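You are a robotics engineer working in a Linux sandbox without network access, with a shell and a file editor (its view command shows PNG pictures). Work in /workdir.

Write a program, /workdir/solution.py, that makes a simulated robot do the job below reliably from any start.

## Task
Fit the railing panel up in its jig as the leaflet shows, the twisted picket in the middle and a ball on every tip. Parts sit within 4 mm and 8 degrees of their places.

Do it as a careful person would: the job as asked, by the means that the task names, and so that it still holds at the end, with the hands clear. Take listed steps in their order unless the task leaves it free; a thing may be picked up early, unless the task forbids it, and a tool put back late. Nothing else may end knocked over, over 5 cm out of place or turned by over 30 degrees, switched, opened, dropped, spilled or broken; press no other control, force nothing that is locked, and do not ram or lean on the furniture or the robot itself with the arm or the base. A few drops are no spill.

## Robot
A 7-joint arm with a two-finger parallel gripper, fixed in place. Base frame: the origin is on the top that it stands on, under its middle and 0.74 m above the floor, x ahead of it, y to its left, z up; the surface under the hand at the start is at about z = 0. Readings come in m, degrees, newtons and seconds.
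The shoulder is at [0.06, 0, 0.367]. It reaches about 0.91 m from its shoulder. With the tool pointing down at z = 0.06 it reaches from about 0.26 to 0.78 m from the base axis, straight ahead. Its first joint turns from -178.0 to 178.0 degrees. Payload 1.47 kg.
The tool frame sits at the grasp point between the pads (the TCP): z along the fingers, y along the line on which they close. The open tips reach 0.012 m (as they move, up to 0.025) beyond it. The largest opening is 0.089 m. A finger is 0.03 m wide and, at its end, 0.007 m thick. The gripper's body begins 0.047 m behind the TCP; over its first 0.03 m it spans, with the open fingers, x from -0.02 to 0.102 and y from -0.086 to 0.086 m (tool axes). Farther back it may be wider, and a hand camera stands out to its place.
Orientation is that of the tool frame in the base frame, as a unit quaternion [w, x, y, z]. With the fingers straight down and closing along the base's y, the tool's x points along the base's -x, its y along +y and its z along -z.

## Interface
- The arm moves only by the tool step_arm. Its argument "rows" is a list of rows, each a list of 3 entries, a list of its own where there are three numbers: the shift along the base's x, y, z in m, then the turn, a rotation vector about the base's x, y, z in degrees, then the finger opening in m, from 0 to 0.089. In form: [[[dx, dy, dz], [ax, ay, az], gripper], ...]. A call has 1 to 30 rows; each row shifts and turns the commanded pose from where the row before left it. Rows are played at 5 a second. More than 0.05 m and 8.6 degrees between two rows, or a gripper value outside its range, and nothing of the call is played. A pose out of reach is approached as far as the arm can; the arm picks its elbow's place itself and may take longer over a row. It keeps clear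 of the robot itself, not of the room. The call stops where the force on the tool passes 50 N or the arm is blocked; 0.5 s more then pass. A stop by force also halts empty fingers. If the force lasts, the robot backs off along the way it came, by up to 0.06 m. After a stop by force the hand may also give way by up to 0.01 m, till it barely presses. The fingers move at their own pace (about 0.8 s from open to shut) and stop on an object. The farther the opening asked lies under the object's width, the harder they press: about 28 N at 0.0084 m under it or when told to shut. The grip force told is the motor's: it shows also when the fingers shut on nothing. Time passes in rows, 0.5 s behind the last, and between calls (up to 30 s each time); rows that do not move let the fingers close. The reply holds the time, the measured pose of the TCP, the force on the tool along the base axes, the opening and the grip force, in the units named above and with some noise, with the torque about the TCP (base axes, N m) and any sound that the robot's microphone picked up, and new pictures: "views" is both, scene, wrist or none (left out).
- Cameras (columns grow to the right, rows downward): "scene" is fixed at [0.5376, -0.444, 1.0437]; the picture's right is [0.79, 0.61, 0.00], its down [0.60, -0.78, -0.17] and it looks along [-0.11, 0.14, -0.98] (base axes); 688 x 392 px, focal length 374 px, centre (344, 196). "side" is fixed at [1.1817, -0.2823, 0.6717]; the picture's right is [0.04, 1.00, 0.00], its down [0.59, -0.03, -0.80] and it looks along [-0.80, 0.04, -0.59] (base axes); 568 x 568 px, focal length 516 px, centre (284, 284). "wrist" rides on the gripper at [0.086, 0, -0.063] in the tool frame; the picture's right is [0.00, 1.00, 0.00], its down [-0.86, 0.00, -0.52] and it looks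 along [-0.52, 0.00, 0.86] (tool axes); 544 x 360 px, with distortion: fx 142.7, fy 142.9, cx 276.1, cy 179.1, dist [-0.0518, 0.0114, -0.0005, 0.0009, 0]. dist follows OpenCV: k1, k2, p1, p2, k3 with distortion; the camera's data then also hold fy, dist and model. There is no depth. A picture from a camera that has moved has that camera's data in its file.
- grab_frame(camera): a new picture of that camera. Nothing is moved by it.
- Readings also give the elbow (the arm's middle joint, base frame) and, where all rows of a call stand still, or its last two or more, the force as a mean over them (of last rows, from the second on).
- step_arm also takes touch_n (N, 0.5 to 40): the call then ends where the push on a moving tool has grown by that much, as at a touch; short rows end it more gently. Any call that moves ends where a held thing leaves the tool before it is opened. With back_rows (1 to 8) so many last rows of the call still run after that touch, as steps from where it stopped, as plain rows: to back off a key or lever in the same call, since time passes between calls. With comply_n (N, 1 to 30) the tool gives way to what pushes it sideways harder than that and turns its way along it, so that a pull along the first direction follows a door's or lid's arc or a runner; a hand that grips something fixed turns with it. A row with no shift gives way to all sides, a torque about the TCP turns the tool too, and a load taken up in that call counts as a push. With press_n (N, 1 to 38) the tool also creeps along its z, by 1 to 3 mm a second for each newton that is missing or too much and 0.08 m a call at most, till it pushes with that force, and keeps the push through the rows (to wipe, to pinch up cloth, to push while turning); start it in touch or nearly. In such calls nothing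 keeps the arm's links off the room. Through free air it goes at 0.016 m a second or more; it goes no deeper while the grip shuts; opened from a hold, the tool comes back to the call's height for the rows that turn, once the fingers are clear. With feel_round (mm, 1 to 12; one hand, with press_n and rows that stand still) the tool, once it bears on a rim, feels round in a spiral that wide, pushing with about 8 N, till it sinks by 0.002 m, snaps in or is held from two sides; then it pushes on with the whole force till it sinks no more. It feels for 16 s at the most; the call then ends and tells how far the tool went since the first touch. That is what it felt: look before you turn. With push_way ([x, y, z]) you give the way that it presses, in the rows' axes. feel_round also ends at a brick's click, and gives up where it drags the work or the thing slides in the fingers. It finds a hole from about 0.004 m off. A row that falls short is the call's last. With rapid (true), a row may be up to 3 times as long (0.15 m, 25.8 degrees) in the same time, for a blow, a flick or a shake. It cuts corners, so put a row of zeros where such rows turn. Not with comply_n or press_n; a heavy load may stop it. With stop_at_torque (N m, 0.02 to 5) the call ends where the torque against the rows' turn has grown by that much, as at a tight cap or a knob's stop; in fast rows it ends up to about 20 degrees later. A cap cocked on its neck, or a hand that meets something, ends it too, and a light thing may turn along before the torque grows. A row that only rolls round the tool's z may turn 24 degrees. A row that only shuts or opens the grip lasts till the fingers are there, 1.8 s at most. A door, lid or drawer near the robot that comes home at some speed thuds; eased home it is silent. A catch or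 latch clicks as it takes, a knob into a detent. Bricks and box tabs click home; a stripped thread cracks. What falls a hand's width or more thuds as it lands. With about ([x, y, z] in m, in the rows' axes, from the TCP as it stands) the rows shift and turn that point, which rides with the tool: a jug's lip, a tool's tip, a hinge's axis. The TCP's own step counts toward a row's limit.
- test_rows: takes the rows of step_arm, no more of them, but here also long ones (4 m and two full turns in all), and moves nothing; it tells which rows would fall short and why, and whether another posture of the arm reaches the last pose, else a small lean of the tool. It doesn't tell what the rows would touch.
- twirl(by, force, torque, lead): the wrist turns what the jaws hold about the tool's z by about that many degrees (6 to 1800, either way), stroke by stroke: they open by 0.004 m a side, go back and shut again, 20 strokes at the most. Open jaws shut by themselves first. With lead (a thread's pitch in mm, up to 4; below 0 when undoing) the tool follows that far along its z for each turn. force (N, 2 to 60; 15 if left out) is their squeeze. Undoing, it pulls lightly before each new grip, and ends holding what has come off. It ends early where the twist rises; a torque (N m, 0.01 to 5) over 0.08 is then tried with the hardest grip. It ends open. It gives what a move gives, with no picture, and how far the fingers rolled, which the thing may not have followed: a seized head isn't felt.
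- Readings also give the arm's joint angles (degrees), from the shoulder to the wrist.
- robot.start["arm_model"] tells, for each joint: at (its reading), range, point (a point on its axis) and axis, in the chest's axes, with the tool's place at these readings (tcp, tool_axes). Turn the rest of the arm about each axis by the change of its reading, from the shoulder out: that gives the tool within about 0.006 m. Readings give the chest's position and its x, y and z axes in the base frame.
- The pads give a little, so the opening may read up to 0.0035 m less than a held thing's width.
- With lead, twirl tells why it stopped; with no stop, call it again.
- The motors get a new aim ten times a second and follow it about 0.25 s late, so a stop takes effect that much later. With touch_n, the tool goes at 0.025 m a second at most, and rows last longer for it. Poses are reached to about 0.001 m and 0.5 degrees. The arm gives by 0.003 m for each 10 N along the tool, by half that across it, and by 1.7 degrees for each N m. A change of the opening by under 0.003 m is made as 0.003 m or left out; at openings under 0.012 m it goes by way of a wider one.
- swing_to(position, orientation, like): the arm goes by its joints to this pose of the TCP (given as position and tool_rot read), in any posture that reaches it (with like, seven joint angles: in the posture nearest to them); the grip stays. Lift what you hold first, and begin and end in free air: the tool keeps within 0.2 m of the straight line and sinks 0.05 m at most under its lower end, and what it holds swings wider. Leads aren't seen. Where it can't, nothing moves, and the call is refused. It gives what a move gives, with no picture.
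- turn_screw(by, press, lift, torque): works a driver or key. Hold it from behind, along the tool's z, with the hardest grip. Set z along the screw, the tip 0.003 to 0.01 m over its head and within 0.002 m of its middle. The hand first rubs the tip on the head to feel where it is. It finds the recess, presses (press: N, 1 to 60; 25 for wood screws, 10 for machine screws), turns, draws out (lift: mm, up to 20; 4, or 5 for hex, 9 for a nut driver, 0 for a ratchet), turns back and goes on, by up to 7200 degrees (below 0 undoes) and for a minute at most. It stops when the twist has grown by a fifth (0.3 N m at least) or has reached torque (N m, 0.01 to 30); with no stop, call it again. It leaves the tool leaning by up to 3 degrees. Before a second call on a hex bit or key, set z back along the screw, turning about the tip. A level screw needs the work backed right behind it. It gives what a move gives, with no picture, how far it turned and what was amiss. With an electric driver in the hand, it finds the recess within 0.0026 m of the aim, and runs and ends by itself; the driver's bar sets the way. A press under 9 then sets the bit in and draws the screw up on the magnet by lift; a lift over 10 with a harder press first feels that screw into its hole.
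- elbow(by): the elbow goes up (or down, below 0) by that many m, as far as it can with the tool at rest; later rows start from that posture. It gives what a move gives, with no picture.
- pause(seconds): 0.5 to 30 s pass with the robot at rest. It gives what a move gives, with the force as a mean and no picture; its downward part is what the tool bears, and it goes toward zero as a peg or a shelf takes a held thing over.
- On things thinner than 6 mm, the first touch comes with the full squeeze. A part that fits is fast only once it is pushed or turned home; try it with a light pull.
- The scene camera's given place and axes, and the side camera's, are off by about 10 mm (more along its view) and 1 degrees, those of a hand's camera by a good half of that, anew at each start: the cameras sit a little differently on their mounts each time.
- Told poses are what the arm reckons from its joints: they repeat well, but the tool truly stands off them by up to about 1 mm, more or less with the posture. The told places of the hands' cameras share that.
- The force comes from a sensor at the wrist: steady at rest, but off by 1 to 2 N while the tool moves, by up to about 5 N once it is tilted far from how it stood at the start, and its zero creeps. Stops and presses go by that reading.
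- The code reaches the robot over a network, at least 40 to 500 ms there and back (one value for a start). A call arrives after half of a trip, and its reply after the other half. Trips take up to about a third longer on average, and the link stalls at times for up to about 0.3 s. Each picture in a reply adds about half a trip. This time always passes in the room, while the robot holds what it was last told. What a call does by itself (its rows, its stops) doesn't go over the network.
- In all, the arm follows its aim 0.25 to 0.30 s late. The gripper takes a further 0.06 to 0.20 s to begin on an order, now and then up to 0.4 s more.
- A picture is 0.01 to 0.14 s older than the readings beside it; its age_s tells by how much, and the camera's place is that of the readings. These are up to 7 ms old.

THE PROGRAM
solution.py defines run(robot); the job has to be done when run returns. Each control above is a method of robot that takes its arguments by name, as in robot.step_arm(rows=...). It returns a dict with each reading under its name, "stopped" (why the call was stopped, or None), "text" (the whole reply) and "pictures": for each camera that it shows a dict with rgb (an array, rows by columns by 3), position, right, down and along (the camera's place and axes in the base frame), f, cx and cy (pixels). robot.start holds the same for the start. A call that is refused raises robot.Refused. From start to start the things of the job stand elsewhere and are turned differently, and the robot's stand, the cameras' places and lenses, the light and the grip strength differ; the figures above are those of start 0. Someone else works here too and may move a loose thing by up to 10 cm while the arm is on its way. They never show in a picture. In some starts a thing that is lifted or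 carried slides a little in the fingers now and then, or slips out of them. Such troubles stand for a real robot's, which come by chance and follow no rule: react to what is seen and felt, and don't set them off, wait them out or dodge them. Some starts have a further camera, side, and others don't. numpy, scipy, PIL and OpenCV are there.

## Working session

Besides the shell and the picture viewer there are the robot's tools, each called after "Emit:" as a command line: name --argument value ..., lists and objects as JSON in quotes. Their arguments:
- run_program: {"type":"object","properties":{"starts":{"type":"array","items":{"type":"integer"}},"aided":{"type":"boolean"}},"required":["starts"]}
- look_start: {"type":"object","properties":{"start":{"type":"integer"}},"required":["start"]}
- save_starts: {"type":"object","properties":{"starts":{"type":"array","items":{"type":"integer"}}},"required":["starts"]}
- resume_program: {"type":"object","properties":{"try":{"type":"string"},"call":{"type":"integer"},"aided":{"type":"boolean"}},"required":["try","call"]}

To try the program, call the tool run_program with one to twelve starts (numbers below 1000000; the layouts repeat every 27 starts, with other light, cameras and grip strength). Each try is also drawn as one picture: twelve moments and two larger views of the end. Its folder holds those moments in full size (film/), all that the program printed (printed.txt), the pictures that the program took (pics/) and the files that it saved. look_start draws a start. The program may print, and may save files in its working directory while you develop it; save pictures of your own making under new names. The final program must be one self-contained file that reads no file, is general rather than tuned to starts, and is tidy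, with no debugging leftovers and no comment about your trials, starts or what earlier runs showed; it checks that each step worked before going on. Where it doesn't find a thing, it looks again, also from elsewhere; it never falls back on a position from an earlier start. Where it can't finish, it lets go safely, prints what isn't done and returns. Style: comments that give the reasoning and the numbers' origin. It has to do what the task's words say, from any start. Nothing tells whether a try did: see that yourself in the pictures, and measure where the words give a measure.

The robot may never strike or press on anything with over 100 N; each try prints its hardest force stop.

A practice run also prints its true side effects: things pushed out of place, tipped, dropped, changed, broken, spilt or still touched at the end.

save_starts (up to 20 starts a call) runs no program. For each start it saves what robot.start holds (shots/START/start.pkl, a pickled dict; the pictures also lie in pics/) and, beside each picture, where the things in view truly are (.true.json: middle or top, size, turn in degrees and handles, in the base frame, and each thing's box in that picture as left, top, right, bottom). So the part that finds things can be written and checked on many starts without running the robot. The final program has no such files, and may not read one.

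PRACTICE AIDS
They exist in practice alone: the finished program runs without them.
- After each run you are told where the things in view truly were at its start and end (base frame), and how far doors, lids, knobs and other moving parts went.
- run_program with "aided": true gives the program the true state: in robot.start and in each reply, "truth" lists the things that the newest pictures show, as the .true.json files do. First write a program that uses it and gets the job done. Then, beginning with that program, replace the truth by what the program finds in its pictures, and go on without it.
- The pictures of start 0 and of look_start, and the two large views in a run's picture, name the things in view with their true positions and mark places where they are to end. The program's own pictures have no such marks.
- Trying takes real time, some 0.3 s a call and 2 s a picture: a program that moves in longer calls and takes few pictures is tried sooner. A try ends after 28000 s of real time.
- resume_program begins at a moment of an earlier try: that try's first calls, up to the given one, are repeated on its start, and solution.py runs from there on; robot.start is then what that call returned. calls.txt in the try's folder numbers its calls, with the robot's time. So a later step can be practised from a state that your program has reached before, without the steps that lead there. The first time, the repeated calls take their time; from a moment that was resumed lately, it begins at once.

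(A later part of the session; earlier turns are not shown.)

Emit:
run_program --starts '[234,235,236,237,238]' --aided true

```text
start 234: the program ran to its end; ended at 1131 s after 523 calls; force stops 0; side effects: rl ball0 on the floor; picture: runs/052_start234/film.png
truly, at the start (base frame, m): punched tube rail middle [0.421, -0.374, 0.01], turned 5.0 degrees; punched flat rail middle [0.435, -0.455, 0.016], turned 5.0 degrees; end post middle [0.17, -0.374, 0.098], turned 0.0 degrees; end post middle [0.17, -0.324, 0.098], turned 0.0 degrees; plain picket middle [0.17, -0.274, 0.094], turned 0.0 degrees; twisted picket middle [0.17, -0.224, 0.094], turned 0.0 degrees; plain picket middle [0.17, -0.174, 0.094], turned 0.0 degrees; cast picket shoe middle [0.663, -0.383, 0.012], turned -9.0 degrees; cast picket shoe middle [0.719, -0.397, 0.012], turned -12.0 degrees; large ball finial middle [0.643, -0.441, 0.026], turned 15.0 degrees; small ball finial middle [0.647, -0.23, 0.02], turned 17.0 degrees; small ball finial middle [0.63, -0.325, 0.02], turned -24.0 degrees; small ball finial middle [0.586, -0.168, 0.02], turned 4.0 degrees; large ball finial middle [0.688, -0.317, 0.026], turned -8.0 degrees; leaflet middle [0.478, 0.011, 0.133], turned -11.0 degrees
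truly, at the end (base frame, m): punched tube rail middle [0.43, -0.264, 0.018], turned 0.0 degrees; punched flat rail middle [0.43, -0.264, 0.172], turned 0.0 degrees; end post middle [0.3, -0.264, 0.098], turned 3.0 degrees; end post middle [0.56, -0.264, 0.098], turned 0.0 degrees; plain picket middle [0.495, -0.264, 0.098], turned 0.0 degrees; twisted picket middle [0.43, -0.264, 0.098], turned 0.0 degrees; plain picket middle [0.365, -0.264, 0.098], turned 1.0 degrees; cast picket shoe middle [0.365, -0.264, 0.04], turned 1.0 degrees; cast picket shoe middle [0.495, -0.264, 0.04], turned -89.0 degrees; large ball finial middle [0.06, -0.628, -0.723], turned 81.0 degrees; small ball finial middle [0.647, -0.23, 0.02], turned 17.0 degrees; small ball finial middle [0.551, -0.365, 0.02], turned -26.0 degrees; small ball finial middle [0.586, -0.168, 0.02], turned 4.0 degrees; large ball finial middle [0.3, -0.265, 0.202], turned -87.0 degrees
Stopped: the next part is nowhere to be seen
Not fitted: large ball, small ball, small ball, small ball

start 235: the program ran to its end; ended at 1330 s after 715 calls; force stops 0; side effects: none; picture: runs/052_start235/film.png
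truly, at the start (base frame, m): punched tube rail middle [0.401, -0.362, 0.01], turned -2.0 degrees; punched flat rail middle [0.392, -0.451, 0.016], turned 10.0 degrees; end post middle [0.17, -0.374, 0.098], turned 0.0 degrees; end post middle [0.17, -0.324, 0.098], turned 0.0 degrees; plain picket middle [0.17, -0.274, 0.094], turned 0.0 degrees; twisted picket middle [0.17, -0.224, 0.094], turned 0.0 degrees; plain picket middle [0.17, -0.174, 0.094], turned 0.0 degrees; cast picket shoe middle [0.683, -0.239, 0.012], turned 36.0 degrees; cast picket shoe middle [0.659, -0.405, 0.012], turned -18.0 degrees; large ball finial middle [0.668, -0.31, 0.026], turned -20.0 degrees; small ball finial middle [0.592, -0.156, 0.02], turned 36.0 degrees; small ball finial middle [0.601, -0.368, 0.02], turned -37.0 degrees; small ball finial middle [0.735, -0.182, 0.02], turned -36.0 degrees; large ball finial middle [0.777, -0.293, 0.026], turned -8.0 degrees; leaflet middle [0.426, 0.053, 0.133], turned 0.0 degrees
truly, at the end (base frame, m): punched tube rail middle [0.43, -0.264, 0.018], turned 0.0 degrees; punched flat rail middle [0.43, -0.264, 0.172], turned 0.0 degrees; end post middle [0.3, -0.264, 0.098], turned 2.0 degrees; end post middle [0.56, -0.264, 0.098], turned 2.0 degrees; plain picket middle [0.495, -0.264, 0.098], turned 2.0 degrees; twisted picket middle [0.43, -0.264, 0.098], turned 2.0 degrees; plain picket middle [0.365, -0.264, 0.098], turned 2.0 degrees; cast picket shoe middle [0.495, -0.264, 0.04], turned 91.0 degrees; cast picket shoe middle [0.365, -0.264, 0.04], turned -89.0 degrees; large ball finial middle [0.301, -0.264, 0.202], turned -89.0 degrees; small ball finial middle [0.365, -0.264, 0.196], turned -87.0 degrees; small ball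 finial middle [0.431, -0.264, 0.196], turned -87.0 degrees; small ball finial middle [0.496, -0.264, 0.196], turned -88.0 degrees; large ball finial middle [0.561, -0.264, 0.202], turned 93.0 degrees; leaflet middle [0.426, 0.053, 0.133], turned 0.0 degrees
The panel is fitted up.

start 236: the program ran to its end; ended at 1562 s after 777 calls; force stops 0; side effects: none; picture: runs/052_start236/film.png
truly, at the start (base frame, m): punched tube rail middle [0.456, -0.366, 0.01], turned 0.0 degrees; punched flat rail middle [0.432, -0.404, 0.004], turned 0.0 degrees; end post middle [0.17, -0.374, 0.098], turned 0.0 degrees; end post middle [0.17, -0.324, 0.098], turned 0.0 degrees; plain picket middle [0.17, -0.274, 0.094], turned 0.0 degrees; twisted picket middle [0.17, -0.224, 0.094], turned 0.0 degrees; plain picket middle [0.17, -0.174, 0.094], turned 0.0 degrees; cast picket shoe middle [0.646, -0.406, 0.012], turned -1.0 degrees; cast picket shoe middle [0.773, -0.354, 0.012], turned 7.0 degrees; large ball finial middle [0.666, -0.311, 0.026], turned 6.0 degrees; small ball finial middle [0.612, -0.157, 0.02], turned -11.0 degrees; small ball finial middle [0.685, -0.23, 0.02], turned -23.0 degrees; small ball finial middle [0.718, -0.182, 0.02], turned 26.0 degrees; large ball finial middle [0.736, -0.288, 0.026], turned -38.0 degrees
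truly, at the end (base frame, m): punched tube rail middle [0.43, -0.264, 0.018], turned 0.0 degrees; punched flat rail middle [0.43, -0.264, 0.172], turned 180.0 degrees; end post middle [0.3, -0.264, 0.098], turned 3.0 degrees; end post middle [0.56, -0.264, 0.098], turned 3.0 degrees; plain picket middle [0.495, -0.264, 0.098], turned 2.0 degrees; twisted picket middle [0.43, -0.264, 0.098], turned 3.0 degrees; plain picket middle [0.365, -0.264, 0.098], turned -180.0 degrees; cast picket shoe middle [0.365, -0.265, 0.04], turned -90.0 degrees; cast picket shoe middle [0.495, -0.264, 0.04], turned -89.0 degrees; large ball finial middle [0.3, -0.265, 0.202], turned -88.0 degrees; small ball finial middle [0.363, -0.27, 0.201], turned 180.0 degrees; small ball finial middle [0.43, -0.264, 0.196], turned -87.0 degrees; small ball finial middle [0.496, -0.264, 0.196], turned -88.0 degrees; large ball finial middle [0.56, -0.265, 0.202], turned -89.0 degrees; leaflet middle [0.492, 0.038, 0.133], turned 1.0 degrees
The panel is fitted up.

start 237: the program ran to its end; ended at 1385 s after 706 calls; force stops 0; side effects: rl ball1 was dropped, not set down; rl shoe0 was dropped, not set down; rl twist was dropped, not set down; picture: runs/052_start237/film.png
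truly, at the start (base frame, m): punched tube rail middle [0.423, -0.348, 0.01], turned -1.0 degrees; punched flat rail middle [0.429, -0.418, 0.016], turned -2.0 degrees; end post middle [0.17, -0.374, 0.098], turned 0.0 degrees; end post middle [0.17, -0.324, 0.098], turned 0.0 degrees; plain picket middle [0.17, -0.274, 0.094], turned 0.0 degrees; twisted picket middle [0.17, -0.224, 0.094], turned 0.0 degrees; plain picket middle [0.17, -0.174, 0.094], turned 0.0 degrees; cast picket shoe middle [0.659, -0.357, 0.012], turned -10.0 degrees; cast picket shoe middle [0.72, -0.484, 0.012], turned 5.0 degrees; large ball finial middle [0.665, -0.302, 0.026], turned 17.0 degrees; small ball finial middle [0.558, -0.151, 0.02], turned -18.0 degrees; small ball finial middle [0.776, -0.234, 0.02], turned 13.0 degrees; small ball finial middle [0.72, -0.206, 0.02], turned 38.0 degrees; large ball finial middle [0.759, -0.307, 0.026], turned -17.0 degrees
truly, at the end (base frame, m): punched tube rail middle [0.43, -0.264, 0.018], turned 0.0 degrees; punched flat rail middle [0.43, -0.264, 0.172], turned 0.0 degrees; end post middle [0.3, -0.264, 0.098], turned 3.0 degrees; end post middle [0.56, -0.264, 0.098], turned 3.0 degrees; plain picket middle [0.495, -0.264, 0.098], turned 2.0 degrees; twisted picket middle [0.43, -0.264, 0.098], turned 2.0 degrees; plain picket middle [0.365, -0.264, 0.098], turned 2.0 degrees; cast picket shoe middle [0.365, -0.264, 0.04], turned -90.0 degrees; cast picket shoe middle [0.495, -0.264, 0.04], turned -86.0 degrees; large ball finial middle [0.56, -0.264, 0.202], turned -88.0 degrees; small ball finial middle [0.365, -0.265, 0.196], turned -87.0 degrees; small ball finial middle [0.495, -0.265, 0.196], turned -88.0 degrees; small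 ball finial middle [0.43, -0.264, 0.196], turned -88.0 degrees; large ball finial middle [0.3, -0.264, 0.202], turned -87.0 degrees
The panel is fitted up.

start 238: the program ran to its end; ended at 3119 s after 1461 calls; force stops 0; side effects: rl ball3 on the floor; rl ball4 was dropped, not set down; rl shoe1 was dropped, not set down; rl cap was dropped, not set down; rl ball3 was dropped, not set down; picture: runs/052_start238/film.png
truly, at the start (base frame, m): punched tube rail middle [0.419, -0.347, 0.01], turned -5.0 degrees; punched flat rail middle [0.51, -0.445, 0.015], turned 1.0 degrees; end post middle [0.17, -0.374, 0.098], turned 0.0 degrees; end post middle [0.17, -0.324, 0.098], turned 0.0 degrees; plain picket middle [0.17, -0.274, 0.094], turned 0.0 degrees; twisted picket middle [0.17, -0.224, 0.094], turned 0.0 degrees; plain picket middle [0.17, -0.174, 0.094], turned 0.0 degrees; cast picket shoe middle [0.638, -0.386, 0.012], turned 38.0 degrees; cast picket shoe middle [0.759, -0.359, 0.012], turned 2.0 degrees; large ball finial middle [0.651, -0.308, 0.026], turned -26.0 degrees; small ball finial middle [0.562, -0.165, 0.02], turned -20.0 degrees; small ball finial middle [0.695, -0.224, 0.02], turned 4.0 degrees; small ball finial middle [0.606, -0.156, 0.02], turned 1.0 degrees; large ball finial middle [0.782, -0.269, 0.026], turned -17.0 degrees
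truly, at the end (base frame, m): punched tube rail middle [0.43, -0.264, 0.018], turned 0.0 degrees; punched flat rail middle [0.43, -0.264, 0.172], turned 0.0 degrees; end post middle [0.3, -0.265, 0.098], turned 2.0 degrees; end post middle [0.56, -0.264, 0.098], turned -177.0 degrees; plain picket middle [0.495, -0.264, 0.098], turned 1.0 degrees; twisted picket middle [0.43, -0.264, 0.098], turned 2.0 degrees; plain picket middle [0.365, -0.264, 0.098], turned 2.0 degrees; cast picket shoe middle [0.365, -0.264, 0.04], turned 1.0 degrees; cast picket shoe middle [0.495, -0.264, 0.04], turned -87.0 degrees; large ball finial middle [0.3, -0.265, 0.202], turned -88.0 degrees; small ball finial middle [0.365, -0.265, 0.196], turned -178.0 degrees; small ball finial middle [0.43, -0.265, 0.196], turned -88.0 degrees; small ball finial middle [0.206, -0.283, -0.728], turned 129.0 degrees; large ball finial middle [0.56, -0.264, 0.202], turned -87.0 degrees
Stopped: the next part is nowhere to be seen
Not fitted: small ball
```

```bash
cd /workdir/runs; for r in 052_start234 052_start235 052_start236 052_start237; do echo "== $r"; grep -E "DROP|Trying|ROUND|UNSEEN|RAKE|LEAFLET|TEXT|STOP|END" $r/dbg.txt | cut -c1-210 | tail -n +3; done
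```

```text
== 052_start234
[c144 v37] DROP plain picket [ 366 -204  236] y0 l42
Trying again: test drop
[c174 v48] ROUND 2s kept 10 of 10; missing 0; plain[ 364 -205  94] 0.83
[c280 v71] TEXT step_arm heard: thud
[c280 v71] DROP shoe [ 366 -264  281] y30 l8
Trying again: test drop
[c311 v82] ROUND 2s kept 6 of 6; missing 0; shoe[ 412 -348  15](z-0.23 h-62) 1.00
[c434 v106] TEXT step_arm heard: thud
[c434 v106] DROP large ball [ 631 -394  291] y116 l5
Trying again: test drop
[c435 v106] TEXT step_arm heard: thud, thud, thud
[c466 v117] ROUND 11s kept 3 of 3; missing 1; 
[c466 v117]    UNSEEN large ball finial [0.06, -0.628, -0.723] 81.0 79
[c484 v125] ROUND 13s kept 3 of 3; missing 1; 
[c484 v125]    UNSEEN large ball finial [0.06, -0.628, -0.723] 81.0 79
[c503 v133] ROUND 13s kept 3 of 3; missing 1; 
[c503 v133]    UNSEEN large ball finial [0.06, -0.628, -0.723] 81.0 79
[c521 v141] ROUND 13s kept 3 of 3; missing 1; 
[c521 v141]    UNSEEN large ball finial [0.06, -0.628, -0.723] 81.0 79
[c523 v141] END t=1130 cpu=109
== 052_start235
[c135 v34] DROP plain picket [ 365 -204  236] y0 l35
Trying again: test drop
[c165 v45] ROUND 2s kept 10 of 10; missing 0; plain[ 364 -204  93] 0.89
[c205 v53] TEXT step_arm heard: thud
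[c205 v53] DROP twisted picket [ 227 -234  298] y360 l21
Trying again: test drop
[c236 v64] ROUND 2s kept 9 of 9; missing 0; twist[ 228 -234  94] 0.77
[c295 v77] TEXT step_arm heard: thud
[c295 v77] DROP shoe [ 564 -267  288] y73 l-0
Trying again: test drop
[c326 v88] ROUND 2s kept 7 of 7; missing 0; shoe[ 618 -327  15](z-0.26 h-47) 0.96
[c412 v103] TEXT step_arm heard: thud
[c447 v112] TEXT step_arm heard: thud
[c447 v112] DROP large ball [ 393 -246  295] y83 l-0
Trying again: test drop
[c477 v123] ROUND 12s kept 4 of 4; missing 1; 
[c477 v123]    UNSEEN large ball finial [0.379, -0.085, 0.017] -159.0 80
[c523 v136] ROUND 12s kept 3 of 3; missing 1; 
[c523 v136]    UNSEEN large ball finial [0.379, -0.085, 0.017] -159.0 80
[c542 v144] ROUND 11s kept 3 of 3; missing 0; large[377 -76 20](z0.17 h99) 0.88
[c614 v158] DROP small ball [ 366 -264  282] y30 l0
Trying again: test drop
[c637 v167] ROUND 1s kept 2 of 2; missing 0; 
[c715 v182] END t=1330 cpu=105
== 052_start236
[c42 v16] STOP step_arm stopped in row 4: the held thing left the tool; the commanded pose is now the measured one
Trying again: stopped in row 4: the held thing left the tool; the commanded pose is now the measured one
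[c61 v24] ROUND 19s kept 12 of 13; missing 0; flat [ 432 -404  4] 0.92; tube [ 453 -360  10] 0.86
[c76 v27] DROP tube rail [ 437 -289   83] y180 l0
Trying again: test drop
[c106 v38] ROUND 13s kept 12 of 13; missing 0; flat [ 431 -404  4] 0.83; tube [ 437 -337  13] 0.77
[c160 v49] TEXT step_arm heard: thud
[c160 v49] DROP end post [ 326 -376  257] y0 l0
Trying again: test drop
[c192 v60] ROUND 2s kept 12 of 12; missing 0; end p[ 325 -376  92] 0.75
[c248 v73] TEXT swing_to heard: thud
[c248 v73] STOP swing_to the held thing left the tool; the commanded pose is now the measured one
Trying again: the held thing left the tool; the commanded pose is now the measured one
[c278 v84] ROUND 14s kept 10 of 10; missing 0; plain[ 480 -211  6](z0.00 h0) 0.64
[c278 v84] RAKE [ 473 -216   40] y90 l-20
[c310 v94] ROUND 18s kept 9 of 10; missing 0; plain[ 483 -143  6](z0.00 h160) 0.83; shoe[ 553 -148  12] 0.99
[c322 v97] TEXT swing_to heard: thud
[c322 v97] STOP swing_to the held thing left the tool; the commanded pose is now the measured one
Trying again: the held thing left the tool; the commanded pose is now the measured one
[c323 v97] STOP step_arm stopped in row 1: the held thing left the tool; the commanded pose is now the measured one
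[c353 v108] ROUND 15s kept 10 of 10; missing 0; plain[ 491 -482  6](z0.00 h177) 0.81
[c392 v114] DROP plain picket [ 346 -325  256] y1 l-35
Trying again: test drop
[c423 v125] ROUND 2s kept 10 of 10; missing 0; plain[ 368 -326  93] 0.81
[c516 v144] TEXT step_arm heard: thud
[c556 v153] STOP step_arm stopped in row 4: the held thing left the tool; the commanded pose is now the measured one
Trying again: stopped in row 4: the held thing left the tool; the commanded pose is now the measured one
[c576 v161] ROUND 10s kept 5 of 5; missing 0; flat [ 431 -390  13](z0.00 h0) 0.96
[c676 v182] DROP small ball [ 364 -264  282] y30 l-0
Trying again: test drop
[c700 v191] ROUND 1s kept 2 of 2; missing 0; 
[c700 v191]    UNSEEN small ball finial [0.363, -0.27, 0.201] 180.0 18
[c777 v207] END t=1562 cpu=166
== 052_start237
[c100 v27] TEXT step_arm heard: thud
[c100 v27] DROP end post [ 418 -373  254] y360 l0
Trying again: test drop
[c131 v38] ROUND 3s kept 12 of 12; missing 0; end p[ 417 -372  91] 0.89
[c189 v51] TEXT step_arm heard: thud
[c189 v51] DROP plain picket [ 276 -199  248] y0 l35
Trying again: test drop
[c220 v62] ROUND 2s kept 10 of 10; missing 0; plain[ 276 -199  93] 0.94
[c255 v70] TEXT step_arm heard: thud
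[c255 v70] DROP twisted picket [ 385 -221  314] y360 l28
Trying again: test drop
[c286 v81] ROUND 14s kept 9 of 9; missing 0; twist[ 390 -105  8](z0.00 h90) 0.74
[c387 v98] TEXT step_arm heard: thud
[c407 v102] TEXT step_arm heard: thud
[c407 v102] DROP shoe [ 642 -357  285] y116 l0
Trying again: test drop
[c438 v113] ROUND 12s kept 5 of 6; missing 0; shoe[ 644 -353  13] 1.00; large[ 758 -321  35] 0.95
[c547 v136] TEXT step_arm heard: thud
[c547 v136] DROP small ball [ 409 -251  286] y60 l0
Trying again: test drop
[c578 v147] ROUND 4s kept 2 of 2; missing 0; small[410 -46 14](z0.00 h-91) 0.95
[c706 v173] END t=1385 cpu=106
```

```bash
cd /workdir/runs; for r in 052_start238; do echo "== $r"; grep -E "DROP|Trying|ROUND|UNSEEN|RAKE|LEAFLET|TEXT|STOP|END|FETCH|LAID" $r/dbg.txt | cut -c1-190 | tail -n +3; done
```

```text
== 052_start238
[c33 v13] FETCH t=63 tube [ 420 -347  10] 0.75 cost 4 [ 420 -347   25] y175 l0
[c52 v18] FETCH t=130 large[ 650 -309  36] 0.96 cost 0 [ 650 -309   36] y155 l0
[c69 v21] LAID 0s large[ 550 -364  34] 1.00
[c69 v21] FETCH t=159 large[ 783 -269  35] 0.90 cost 22 [ 786 -270   37] y161 l22
[c84 v24] LAID 0s large[ 670 -164  34] 1.00
[c84 v24] FETCH t=186 shoe[ 760 -359  12] 1.00 cost 22 [ 757 -357   29] y155 l22
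[c100 v27] LAID 1s shoe[ 510 -164  12] 1.00
[c100 v27] FETCH t=214 end p[ 170 -324  98] 0.91 cost 73 [ 169 -324  164] y0 l0
[c113 v30] TEXT step_arm heard: thud
[c113 v30] DROP end post [ 438 -370  253] y360 l1
Trying again: test drop
[c144 v41] ROUND 13s kept 12 of 12; missing 0; end p[ 340 -382  10](z0.00 h7) 0.70
[c144 v41] FETCH t=292 end p[ 340 -382  10](z0.00 h7) 0.70 cost 6 [ 340 -382   25] y187 l0
[c159 v44] LAID 0s end p[ 330 -385  10](z0.00 h30) 1.00
[c159 v44] FETCH t=333 end p[ 330 -385  10](z0.00 h30) 1.00 cost 0 [ 399 -345   28] y30 l55
[c191 v49] FETCH t=388 end p[ 170 -374  99] 0.86 cost 0 [ 169 -375  165] y0 l0
[c215 v54] FETCH t=435 plain[ 169 -174  96] 0.74 cost 45 [ 169 -173  162] y0 l35
[c242 v59] FETCH t=486 twist[ 169 -223  95] 0.73 cost 38 [ 170 -224  169] y0 l22
[c266 v64] FETCH t=532 plain[ 170 -274  95] 0.88 cost 8 [ 170 -274  161] y0 l8
[c277 v67] TEXT step_arm heard: thud
[c277 v67] DROP plain picket [ 410 -340  254] y360 l8
Trying again: test drop
[c309 v78] ROUND 16s kept 8 of 8; missing 1; 
[c309 v78]    UNSEEN plain picket [0.41, -0.339, 0.09] 3.0 0
[c328 v86] ROUND 18s kept 8 of 8; missing 1; 
[c328 v86]    UNSEEN plain picket [0.41, -0.339, 0.09] 3.0 0
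[c346 v94] ROUND 2s kept 8 of 8; missing 0; plain[ 410 -340  91] 1.04
[c346 v94] FETCH t=712 plain[ 410 -340  91] 1.04 cost 0 [ 409 -340  157] y0 l0
[c371 v99] FETCH t=759 shoe[ 510 -164  12] 1.16 cost 0 [ 510 -164   25] y162 l0
[c383 v102] LEAFLET [482.   4. 133.] 3.0
[c383 v102] TEXT step_arm heard: thud
[c383 v102] DROP shoe [ 496 -259  279] y37 l0
Trying again: test drop
[c415 v113] ROUND 2s kept 7 of 7; missing 0; shoe[ 506 -107  11] 0.92
[c415 v113] FETCH t=835 shoe[ 506 -107  11] 0.92 cost 197 [ 507 -116   38] y273 l28
[c415 v113] FETCH t=835 small[ 561 -165  30] 1.08 cost 0 [ 561 -165   30] y164 l0
[c431 v116] LAID 0s small[ 710 -124  29] 1.00
[c431 v116] FETCH t=867 shoe[ 506 -107  11] 0.92 cost 197 [ 507 -116   38] y273 l28
[c431 v116] FETCH t=867 small[ 606 -156  29] 1.04 cost 0 [ 606 -156   29] y166 l0
[c447 v119] LAID 0s small[ 730 -184  29] 1.00
[c447 v119] FETCH t=898 shoe[ 506 -107  11] 0.92 cost 197 [ 507 -116   38] y273 l28
[c447 v119] RAKE [ 493 -116   47] y60 l0
[c477 v129] ROUND 2s kept 7 of 7; missing 0; shoe[ 566 -141  11] 1.00
[c477 v129] FETCH t=958 shoe[ 566 -141  11] 1.00 cost 2 [ 566 -141   25] y151 l0
[c486 v132] STOP step_arm stopped in row 4: the held thing left the tool; the commanded pose is now the measured one
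Trying again: stopped in row 4: the held thing left the tool; the commanded pose is now the measured one
[c515 v143] ROUND 2s kept 7 of 7; missing 0; shoe[ 569 -124  11] 1.00
[c515 v143] FETCH t=1026 shoe[ 569 -124  11] 1.00 cost 6 [ 569 -124   25] y108 l0
[c535 v147] TEXT step_arm heard: thud
[c539 v148] FETCH t=1078 shoe[ 639 -386  12] 1.08 cost 0 [ 639 -386   25] y149 l0
[c565 v153] FETCH t=1135 flat [ 511 -446  16] 0.88 cost 4 [ 511 -446   35] y181 l0
[c578 v156] TEXT step_arm heard: thud
[c578 v156] DROP flat rail [ 509 -440  234] y181 l-0
Trying again: test drop
[c610 v167] ROUND 12s kept 5 of 5; missing 0; flat [ 507 -439  16] 0.75
[c610 v167] FETCH t=1211 flat [ 507 -439  16] 0.75 cost 4 [ 507 -439   35] y181 l0
[c630 v172] FETCH t=1262 large[ 550 -364  34] 0.98 cost 0 [ 550 -364   34] y146 l0
[c655 v177] FETCH t=1309 large[ 670 -164  34] 0.99 cost 0 [ 670 -164   34] y166 l0
[c668 v180] TEXT step_arm heard: thud
[c668 v180] DROP large ball [ 665 -170  287] y159 l-0
Trying again: test drop
[c700 v191] ROUND 10s kept 3 of 3; missing 0; large[ 667 -170  35] 0.93
[c700 v191] FETCH t=1386 large[ 667 -170  35] 0.93 cost 0 [ 667 -170   35] y166 l0
[c724 v196] FETCH t=1448 small[ 710 -124  29] 1.06 cost 2 [ 710 -124   29] y155 l0
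[c747 v201] FETCH t=1492 small[ 695 -224  30] 1.08 cost 2 [ 695 -224   30] y177 l0
[c772 v206] FETCH t=1539 small[ 730 -184  29] 1.05 cost 0 [ 730 -184   29] y166 l0
[c783 v209] TEXT step_arm heard: thud, thud
[c783 v209] STOP step_arm stopped in row 7: the held thing left the tool; the commanded pose is now the measured one
Trying again: stopped in row 7: the held thing left the tool; the commanded pose is now the measured one
[c814 v220] ROUND 3s kept 0 of 0; missing 0; small[826 -37 13](z0.00 h-122) 1.00
[c814 v220] FETCH t=1610 small[826 -37 13](z0.00 h-122) 1.00 cost 37 [821 -39  38] y208 l16
[c818 v220] LEAFLET [1180.   94.  133.] 0.0
[c819 v220] LEAFLET [482.   4. 133.] 3.0
[c819 v220] LEAFLET [1180.   94.  133.] 0.0
[c820 v221] LEAFLET [482.   4. 133.] 3.0
[c820 v221] LEAFLET [1180.   94.  133.] 0.0
[c821 v222] LEAFLET [482.   4. 133.] 3.0
[c821 v222] LEAFLET [1180.   94.  133.] 0.0
[c822 v222] LEAFLET [482.   4. 133.] 3.0
[c822 v222] LEAFLET [1180.   94.  133.] 0.0
[c823 v223] LEAFLET [482.   4. 133.] 3.0
[c823 v223] LEAFLET [1180.   94.  133.] 0.0
[c823 v223] STOP step_arm stopped in row 4: the held thing left the tool; the commanded pose is now the measured one
Trying again: the jaws closed to 12 mm, which is no small ball
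[c824 v223] LEAFLET [482.   4. 133.] 3.0
[c824 v223] LEAFLET [1180.   94.  133.] 0.0
[c825 v223] LEAFLET [482.   4. 133.] 3.0
[c825 v223] LEAFLET [1180.   94.  133.] 0.0
[c826 v223] LEAFLET [482.   4. 133.] 3.0
[c855 v234] ROUND 4s kept 0 of 0; missing 0; small[849 -23 14](z0.00 h42) 0.97
[c855 v234]    UNSEEN small ball finial [0.837, -0.033, 0.012] -48.0 90
[c855 v234] FETCH t=1687 small[849 -23 14](z0.00 h42) 0.97 cost 56 [844 -27  31] y222 l35
[c859 v234] LEAFLET [1180.   94.  133.] 0.0
[c860 v234] LEAFLET [482.   4. 133.] 3.0
[c860 v234] LEAFLET [1180.   94.  133.] 0.0
[c861 v235] LEAFLET [482.   4. 133.] 3.0
[c861 v235] LEAFLET [1180.   94.  133.] 0.0
[c862 v236] LEAFLET [482.   4. 133.] 3.0
[c862 v236] LEAFLET [1180.   94.  133.] 0.0
[c863 v236] LEAFLET [482.   4. 133.] 3.0
[c863 v236] LEAFLET [1180.   94.  133.] 0.0
[c864 v236] LEAFLET [482.   4. 133.] 3.0
[c864 v236] LEAFLET [1180.   94.  133.] 0.0
[c865 v236] LEAFLET [482.   4. 133.] 3.0
[c865 v236] LEAFLET [1180.   94.  133.] 0.0
[c866 v236] LEAFLET [482.   4. 133.] 3.0
[c867 v237] LEAFLET [1180.   94.  133.] 0.0
[c867 v237] LEAFLET [482.   4. 133.] 3.0
[c868 v237] LEAFLET [1180.   94.  133.] 0.0
Trying again: there is no room to set the small ball down
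[c869 v237] LEAFLET [482.   4. 133.] 3.0
[c869 v237] LEAFLET [1180.   94.  133.] 0.0
[c870 v237] LEAFLET [482.   4. 133.] 3.0
[c870 v237] LEAFLET [1180.   94.  133.] 0.0
[c871 v237] LEAFLET [482.   4. 133.] 3.0
[c871 v237] LEAFLET [1180.   94.  133.] 0.0
[c872 v237] LEAFLET [482.   4. 133.] 3.0
[c872 v237] LEAFLET [1180.   94.  133.] 0.0
[c873 v237] LEAFLET [482.   4. 133.] 3.0
[c874 v237] LEAFLET [1180.   94.  133.] 0.0
[c874 v237] LEAFLET [482.   4. 133.] 3.0
[c875 v237] LEAFLET [1180.   94.  133.] 0.0
[c876 v237] LEAFLET [482.   4. 133.] 3.0
[c876 v237] LEAFLET [1180.   94.  133.] 0.0
[c877 v237] LEAFLET [482.   4. 133.] 3.0
[c905 v248] ROUND 4s kept 0 of 0; missing 0; small[830 -38 14](z0.00 h-141) 1.00
[c905 v248] FETCH t=1809 small[830 -38 14](z0.00 h-141) 1.00 cost 56 [828 -40  31] y219 l22
[c909 v248] LEAFLET [1180.   94.  133.] 0.0
[c910 v248] LEAFLET [482.   4. 133.] 3.0
[c910 v248] LEAFLET [1180.   94.  133.] 0.0
[c911 v249] LEAFLET [482.   4. 133.] 3.0
[c911 v249] LEAFLET [1180.   94.  133.] 0.0
[c912 v250] LEAFLET [482.   4. 133.] 3.0
[c912 v250] LEAFLET [1180.   94.  133.] 0.0
[c913 v250] LEAFLET [482.   4. 133.] 3.0
[c913 v250] LEAFLET [1180.   94.  133.] 0.0
[c914 v251] LEAFLET [482.   4. 133.] 3.0
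[c914 v251] LEAFLET [1180.   94.  133.] 0.0
[c915 v251] LEAFLET [482.   4. 133.] 3.0
[c915 v251] LEAFLET [1180.   94.  133.] 0.0
Trying again: there is no room to set the small ball down
[c916 v251] LEAFLET [482.   4. 133.] 3.0
[c916 v251] LEAFLET [1180.   94.  133.] 0.0
[c916 v251] STOP step_arm stopped in row 3: the held thing left the tool; the commanded pose is now the measured one
[c917 v251] LEAFLET [482.   4. 133.] 3.0
[c917 v251] LEAFLET [1180.   94.  133.] 0.0
[c918 v251] LEAFLET [482.   4. 133.] 3.0
[c918 v251] LEAFLET [1180.   94.  133.] 0.0
[c919 v251] LEAFLET [482.   4. 133.] 3.0
[c919 v251] LEAFLET [1180.   94.  133.] 0.0
[c920 v251] LEAFLET [482.   4. 133.] 3.0
[c920 v251] LEAFLET [1180.   94.  133.] 0.0
[c921 v251] LEAFLET [482.   4. 133.] 3.0
[c921 v251] LEAFLET [1180.   94.  133.] 0.0
[c922 v251] LEAFLET [482.   4. 133.] 3.0
[c922 v251] LEAFLET [1180.   94.  133.] 0.0
[c923 v251] LEAFLET [482.   4. 133.] 3.0
[c950 v262] ROUND 3s kept 0 of 0; missing 0; small[811 -55 13](z0.00 h-139) 0.98
[c950 v262] FETCH t=1919 small[811 -55 13](z0.00 h-139) 0.98 cost 30 [809 -56  29] y191 l16
[c954 v262] LEAFLET [1180.   94.  133.] 0.0
[c955 v262] LEAFLET [482.   4. 133.] 3.0
[c955 v262] LEAFLET [1180.   94.  133.] 0.0
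[c956 v263] LEAFLET [482.   4. 133.] 3.0
[c956 v263] LEAFLET [1180.   94.  133.] 0.0
[c957 v264] LEAFLET [482.   4. 133.] 3.0
[c957 v264] LEAFLET [1180.   94.  133.] 0.0
[c958 v264] LEAFLET [482.   4. 133.] 3.0
[c958 v264] LEAFLET [1180.   94.  133.] 0.0
[c959 v265] LEAFLET [482.   4. 133.] 3.0
[c959 v265] LEAFLET [1180.   94.  133.] 0.0
[c960 v265] LEAFLET [482.   4. 133.] 3.0
[c960 v265] LEAFLET [1180.   94.  133.] 0.0
Trying again: there is no room to set the small ball down
[c961 v265] LEAFLET [482.   4. 133.] 3.0
[c961 v265] LEAFLET [1180.   94.  133.] 0.0
[c962 v265] LEAFLET [482.   4. 133.] 3.0
[c962 v265] LEAFLET [1180.   94.  133.] 0.0
[c963 v265] LEAFLET [482.   4. 133.] 3.0
[c963 v265] LEAFLET [1180.   94.  133.] 0.0
[c964 v265] LEAFLET [482.   4. 133.] 3.0
[c964 v265] LEAFLET [1180.   94.  133.] 0.0
[c965 v265] LEAFLET [482.   4. 133.] 3.0
[c965 v265] LEAFLET [1180.   94.  133.] 0.0
[c966 v265] LEAFLET [482.   4. 133.] 3.0
[c966 v265] LEAFLET [1180.   94.  133.] 0.0
[c967 v265] LEAFLET [482.   4. 133.] 3.0
[c967 v265] LEAFLET [1180.   94.  133.] 0.0
[c968 v265] LEAFLET [482.   4. 133.] 3.0
[c998 v276] ROUND 5s kept 0 of 0; missing 0; small[812 -56 13](z0.00 h-168) 1.00
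[c998 v276] FETCH t=2036 small[812 -56 13](z0.00 h-168) 1.00 cost 61 [807 -55  39] y177 l16
[c1002 v276] LEAFLET [1180.   94.  133.] 0.0
[c1003 v276] LEAFLET [482.   4. 133.] 3.0
[c1003 v276] LEAFLET [1180.   94.  133.] 0.0
[c1004 v277] LEAFLET [482.   4. 133.] 3.0
[c1004 v277] LEAFLET [1180.   94.  133.] 0.0
[c1005 v278] LEAFLET [482.   4. 133.] 3.0
[c1005 v278] LEAFLET [1180.   94.  133.] 0.0
[c1006 v278] LEAFLET [482.   4. 133.] 3.0
[c1006 v278] LEAFLET [1180.   94.  133.] 0.0
[c1007 v279] LEAFLET [482.   4. 133.] 3.0
[c1007 v279] LEAFLET [1180.   94.  133.] 0.0
[c1008 v279] LEAFLET [482.   4. 133.] 3.0
[c1008 v279] LEAFLET [1180.   94.  133.] 0.0
Trying again: there is no room to set the small ball down
[c1009 v279] LEAFLET [482.   4. 133.] 3.0
[c1009 v279] LEAFLET [1180.   94.  133.] 0.0
[c1010 v279] LEAFLET [482.   4. 133.] 3.0
[c1010 v279] LEAFLET [1180.   94.  133.] 0.0
[c1011 v279] LEAFLET [482.   4. 133.] 3.0
[c1011 v279] LEAFLET [1180.   94.  133.] 0.0
[c1012 v279] LEAFLET [482.   4. 133.] 3.0
[c1012 v279] LEAFLET [1180.   94.  133.] 0.0
[c1013 v279] LEAFLET [482.   4. 133.] 3.0
[c1013 v279] LEAFLET [1180.   94.  133.] 0.0
[c1014 v279] LEAFLET [482.   4. 133.] 3.0
[c1014 v279] LEAFLET [1180.   94.  133.] 0.0
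[c1015 v279] LEAFLET [482.   4. 133.] 3.0
[c1015 v279] LEAFLET [1180.   94.  133.] 0.0
[c1016 v279] LEAFLET [482.   4. 133.] 3.0
[c1045 v290] ROUND 4s kept 0 of 0; missing 0; small[812 -55 13](z0.00 h-177) 0.97
[c1045 v290] FETCH t=2157 small[812 -55 13](z0.00 h-177) 0.97 cost 38 [807 -56  39] y183 l16
[c1049 v290] LEAFLET [1180.   94.  133.] 0.0
[c1050 v290] LEAFLET [482.   4. 133.] 3.0
[c1050 v290] LEAFLET [1180.   94.  133.] 0.0
[c1051 v291] LEAFLET [482.   4. 133.] 3.0
[c1051 v291] LEAFLET [1180.   94.  133.] 0.0
[c1052 v292] LEAFLET [482.   4. 133.] 3.0
[c1052 v292] LEAFLET [1180.   94.  133.] 0.0
[c1053 v292] LEAFLET [482.   4. 133.] 3.0
[c1053 v292] LEAFLET [1180.   94.  133.] 0.0
[c1054 v293] LEAFLET [482.   4. 133.] 3.0
[c1054 v293] LEAFLET [1180.   94.  133.] 0.0
[c1055 v293] LEAFLET [482.   4. 133.] 3.0
[c1055 v293] LEAFLET [1180.   94.  133.] 0.0
Trying again: there is no room to set the small ball down
[c1056 v293] LEAFLET [482.   4. 133.] 3.0
[c1056 v293] LEAFLET [1180.   94.  133.] 0.0
[c1057 v293] LEAFLET [482.   4. 133.] 3.0
[c1057 v293] LEAFLET [1180.   94.  133.] 0.0
[c1058 v293] LEAFLET [482.   4. 133.] 3.0
[c1058 v293] LEAFLET [1180.   94.  133.] 0.0
[c1059 v293] LEAFLET [482.   4. 133.] 3.0
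[c1059 v293] LEAFLET [1180.   94.  133.] 0.0
[c1060 v293] LEAFLET [482.   4. 133.] 3.0
[c1060 v293] LEAFLET [1180.   94.  133.] 0.0
[c1061 v293] LEAFLET [482.   4. 133.] 3.0
[c1061 v293] LEAFLET [1180.   94.  133.] 0.0
[c1062 v293] LEAFLET [482.   4. 133.] 3.0
[c1062 v293] LEAFLET [1180.   94.  133.] 0.0
[c1063 v293] LEAFLET [482.   4. 133.] 3.0
[c1091 v304] ROUND 2s kept 0 of 0; missing 0; small[813 -55 12](z0.00 h-177) 0.99
[c1091 v304] FETCH t=2271 small[813 -55 12](z0.00 h-177) 0.99 cost 23 [811 -55  29] y198 l16
[c1095 v304] LEAFLET [1180.   94.  133.] 0.0
[c1096 v304] LEAFLET [482.   4. 133.] 3.0
[c1096 v304] LEAFLET [1180.   94.  133.] 0.0
[c1097 v305] LEAFLET [482.   4. 133.] 3.0
[c1097 v305] LEAFLET [1180.   94.  133.] 0.0
[c1098 v306] LEAFLET [482.   4. 133.] 3.0
[c1098 v306] LEAFLET [1180.   94.  133.] 0.0
[c1099 v306] LEAFLET [482.   4. 133.] 3.0
[c1099 v306] LEAFLET [1180.   94.  133.] 0.0
[c1100 v307] LEAFLET [482.   4. 133.] 3.0
[c1100 v307] LEAFLET [1180.   94.  133.] 0.0
[c1101 v307] LEAFLET [482.   4. 133.] 3.0
[c1101 v307] LEAFLET [1180.   94.  133.] 0.0
Trying again: there is no room to set the small ball down
[c1102 v307] LEAFLET [482.   4. 133.] 3.0
[c1102 v307] LEAFLET [1180.   94.  133.] 0.0
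[c1103 v307] LEAFLET [482.   4. 133.] 3.0
[c1103 v307] LEAFLET [1180.   94.  133.] 0.0
[c1104 v307] LEAFLET [482.   4. 133.] 3.0
[c1104 v307] LEAFLET [1180.   94.  133.] 0.0
[c1105 v307] LEAFLET [482.   4. 133.] 3.0
[c1105 v307] LEAFLET [1180.   94.  133.] 0.0
[c1106 v307] LEAFLET [482.   4. 133.] 3.0
[c1106 v307] LEAFLET [1180.   94.  133.] 0.0
[c1107 v307] LEAFLET [482.   4. 133.] 3.0
[c1107 v307] LEAFLET [1180.   94.  133.] 0.0
[c1108 v307] LEAFLET [482.   4. 133.] 3.0
[c1108 v307] LEAFLET [1180.   94.  133.] 0.0
[c1109 v307] LEAFLET [482.   4. 133.] 3.0
[c1139 v318] ROUND 3s kept 0 of 0; missing 0; small[813 -55 13](z0.00 h-161) 0.99
[c1139 v318] FETCH t=2385 small[813 -55 13](z0.00 h-161) 0.99 cost 50 [811 -55  29] y184 l16
[c1143 v318] LEAFLET [1180.   94.  133.] 0.0
[c1144 v318] LEAFLET [482.   4. 133.] 3.0
[c1144 v318] LEAFLET [1180.   94.  133.] 0.0
[c1145 v319] LEAFLET [482.   4. 133.] 3.0
[c1145 v319] LEAFLET [1180.   94.  133.] 0.0
[c1146 v320] LEAFLET [482.   4. 133.] 3.0
[c1146 v320] LEAFLET [1180.   94.  133.] 0.0
[c1147 v320] LEAFLET [482.   4. 133.] 3.0
[c1147 v320] LEAFLET [1180.   94.  133.] 0.0
[c1148 v321] LEAFLET [482.   4. 133.] 3.0
[c1148 v321] LEAFLET [1180.   94.  133.] 0.0
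[c1149 v321] LEAFLET [482.   4. 133.] 3.0
[c1149 v321] LEAFLET [1180.   94.  133.] 0.0
Trying again: there is no room to set the small ball down
[c1150 v321] LEAFLET [482.   4. 133.] 3.0
[c1150 v321] LEAFLET [1180.   94.  133.] 0.0
[c1151 v321] LEAFLET [482.   4. 133.] 3.0
[c1151 v321] LEAFLET [1180.   94.  133.] 0.0
[c1152 v321] LEAFLET [482.   4. 133.] 3.0
[c1152 v321] LEAFLET [1180.   94.  133.] 0.0
[c1153 v321] LEAFLET [482.   4. 133.] 3.0
[c1153 v321] LEAFLET [1180.   94.  133.] 0.0
[c1154 v321] LEAFLET [482.   4. 133.] 3.0
[c1154 v321] LEAFLET [1180.   94.  133.] 0.0
[c1155 v321] LEAFLET [482.   4. 133.] 3.0
[c1155 v321] LEAFLET [1180.   94.  133.] 0.0
[c1156 v321] LEAFLET [482.   4. 133.] 3.0
[c1156 v321] LEAFLET [1180.   94.  133.] 0.0
[c1157 v321] LEAFLET [482.   4. 133.] 3.0
[c1157 v321] LEAFLET [1180.   94.  133.] 0.0
[c1158 v321] LEAFLET [482.   4. 133.] 3.0
[c1186 v332] ROUND 4s kept 0 of 0; missing 0; small[816 -54 13](z0.00 h-177) 0.96
[c1186 v332] FETCH t=2503 small[816 -54 13](z0.00 h-177) 0.96 cost 34 [814 -54  29] y198 l16
[c1190 v332] LEAFLET [1180.   94.  133.] 0.0
[c1191 v332] LEAFLET [482.   4. 133.] 3.0
[c1191 v332] LEAFLET [1180.   94.  133.] 0.0
[c1192 v333] LEAFLET [482.   4. 133.] 3.0
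[c1192 v333] LEAFLET [1180.   94.  133.] 0.0
[c1193 v334] LEAFLET [482.   4. 133.] 3.0
[c1193 v334] LEAFLET [1180.   94.  133.] 0.0
[c1194 v334] LEAFLET [482.   4. 133.] 3.0
[c1194 v334] LEAFLET [1180.   94.  133.] 0.0
[c1195 v335] LEAFLET [482.   4. 133.] 3.0
[c1195 v335] LEAFLET [1180.   94.  133.] 0.0
[c1196 v335] LEAFLET [482.   4. 133.] 3.0
[c1196 v335] LEAFLET [1180.   94.  133.] 0.0
Trying again: there is no room to set the small ball down
[c1197 v335] LEAFLET [482.   4. 133.] 3.0
[c1197 v335] LEAFLET [1180.   94.  133.] 0.0
[c1198 v335] LEAFLET [482.   4. 133.] 3.0
[c1198 v335] LEAFLET [1180.   94.  133.] 0.0
[c1199 v335] LEAFLET [482.   4. 133.] 3.0
[c1199 v335] LEAFLET [1180.   94.  133.] 0.0
[c1200 v335] LEAFLET [482.   4. 133.] 3.0
[c1200 v335] LEAFLET [1180.   94.  133.] 0.0
[c1201 v335] LEAFLET [482.   4. 133.] 3.0
[c1201 v335] LEAFLET [1180.   94.  133.] 0.0
[c1202 v335] LEAFLET [482.   4. 133.] 3.0
[c1202 v335] LEAFLET [1180.   94.  133.] 0.0
[c1203 v335] LEAFLET [482.   4. 133.] 3.0
[c1203 v335] LEAFLET [1180.   94.  133.] 0.0
[c1204 v335] LEAFLET [482.   4. 133.] 3.0
[c1204 v335] LEAFLET [1180.   94.  133.] 0.0
[c1205 v335] LEAFLET [482.   4. 133.] 3.0
[c1232 v346] ROUND 3s kept 0 of 0; missing 0; small[817 -53 13](z0.00 h-161) 0.98
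[c1232 v346] FETCH t=2620 small[817 -53 13](z0.00 h-161) 0.98 cost 18 [815 -54  29] y199 l16
[c1236 v346] LEAFLET [1180.   94.  133.] 0.0
[c1237 v346] LEAFLET [482.   4. 133.] 3.0
[c1237 v346] LEAFLET [1180.   94.  133.] 0.0
[c1238 v347] LEAFLET [482.   4. 133.] 3.0
[c1238 v347] LEAFLET [1180.   94.  133.] 0.0
[c1239 v348] LEAFLET [482.   4. 133.] 3.0
[c1239 v348] LEAFLET [1180.   94.  133.] 0.0
[c1240 v348] LEAFLET [482.   4. 133.] 3.0
[c1240 v348] LEAFLET [1180.   94.  133.] 0.0
[c1241 v349] LEAFLET [482.   4. 133.] 3.0
[c1241 v349] LEAFLET [1180.   94.  133.] 0.0
[c1242 v349] LEAFLET [482.   4. 133.] 3.0
[c1242 v349] LEAFLET [1180.   94.  133.] 0.0
Trying again: there is no room to set the small ball down
[c1243 v349] LEAFLET [482.   4. 133.] 3.0
[c1243 v349] LEAFLET [1180.   94.  133.] 0.0
[c1244 v349] LEAFLET [482.   4. 133.] 3.0
[c1244 v349] LEAFLET [1180.   94.  133.] 0.0
[c1245 v349] LEAFLET [482.   4. 133.] 3.0
[c1245 v349] LEAFLET [1180.   94.  133.] 0.0
[c1246 v349] LEAFLET [482.   4. 133.] 3.0
[c1246 v349] LEAFLET [1180.   94.  133.] 0.0
[c1247 v349] LEAFLET [482.   4. 133.] 3.0
[c1247 v349] LEAFLET [1180.   94.  133.] 0.0
[c1248 v349] LEAFLET [482.   4. 133.] 3.0
[c1248 v349] LEAFLET [1180.   94.  133.] 0.0
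[c1249 v349] LEAFLET [482.   4. 133.] 3.0
[c1249 v349] LEAFLET [1180.   94.  133.] 0.0
[c1250 v349] LEAFLET [482.   4. 133.] 3.0
[c1250 v349] LEAFLET [1180.   94.  133.] 0.0
[c1251 v349] LEAFLET [482.   4. 133.] 3.0
[c1280 v360] ROUND 4s kept 0 of 0; missing 0; small[817 -54 13](z0.00 h-161) 0.98
[c1280 v360] FETCH t=2737 small[817 -54 13](z0.00 h-161) 0.98 cost 33 [815 -54  29] y199 l16
[c1284 v360] LEAFLET [1180.   94.  133.] 0.0
[c1285 v360] LEAFLET [482.   4. 133.] 3.0
[c1285 v360] LEAFLET [1180.   94.  133.] 0.0
[c1286 v361] LEAFLET [482.   4. 133.] 3.0
[c1286 v361] LEAFLET [1180.   94.  133.] 0.0
[c1287 v362] LEAFLET [482.   4. 133.] 3.0
[c1287 v362] LEAFLET [1180.   94.  133.] 0.0
[c1288 v362] LEAFLET [482.   4. 133.] 3.0
[c1288 v362] LEAFLET [1180.   94.  133.] 0.0
[c1289 v362] LEAFLET [482.   4. 133.] 3.0
[c1289 v362] LEAFLET [1180.   94.  133.] 0.0
[c1290 v362] LEAFLET [482.   4. 133.] 3.0
[c1290 v362] LEAFLET [1180.   94.  133.] 0.0
[c1291 v362] LEAFLET [482.   4. 133.] 3.0
[c1291 v362] LEAFLET [1180.   94.  133.] 0.0
[c1292 v363] LEAFLET [482.   4. 133.] 3.0
[c1292 v363] LEAFLET [1180.   94.  133.] 0.0
[c1293 v363] LEAFLET [482.   4. 133.] 3.0
[c1293 v363] LEAFLET [1180.   94.  133.] 0.0
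[c1294 v363] LEAFLET [482.   4. 133.] 3.0
[c1294 v363] LEAFLET [1180.   94.  133.] 0.0
[c1295 v363] LEAFLET [482.   4. 133.] 3.0
[c1295 v363] STOP swing_to the held thing left the tool; the commanded pose is now the measured one
Trying again: the held thing left the tool; the commanded pose is now the measured one
[c1325 v374] ROUND 3s kept 0 of 0; missing 0; small[ 689 -281  13](z0.00 h48) 0.94
[c1325 v374] FETCH t=2850 small[ 689 -281  13](z0.00 h48) 0.94 cost 19 [ 690 -280   28] y48 l8
[c1342 v377] LAID 4s small[ 570 -364  12](z0.00 h-150) 1.00
[c1342 v377] FETCH t=2893 small[ 570 -364  12](z0.00 h-150) 1.00 cost 0 [ 562 -369   28] y210 l55
[c1358 v380] LAID 0s small[ 510 -364  29] 1.00
[c1358 v380] FETCH t=2924 small[ 510 -364  29] 1.00 cost 0 [ 510 -364   29] y144 l0
[c1373 v383] TEXT step_arm heard: thud, thud, thud, thud
[c1373 v383] DROP small ball [ 495 -264  282] y30 l0
Trying again: test drop
[c1403 v394] ROUND 2s kept 0 of 0; missing 1; 
[c1403 v394]    UNSEEN small ball finial [0.206, -0.283, -0.728] 129.0 90
[c1422 v402] ROUND 2s kept 0 of 0; missing 1; 
[c1422 v402]    UNSEEN small ball finial [0.206, -0.283, -0.728] 129.0 90
[c1441 v410] ROUND 2s kept 0 of 0; missing 1; 
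[c1441 v410]    UNSEEN small ball finial [0.206, -0.283, -0.728] 129.0 90
[c1459 v418] ROUND 2s kept 0 of 0; missing 1; 
[c1459 v418]    UNSEEN small ball finial [0.206, -0.283, -0.728] 129.0 90
[c1461 v418] END t=3119 cpu=529
```

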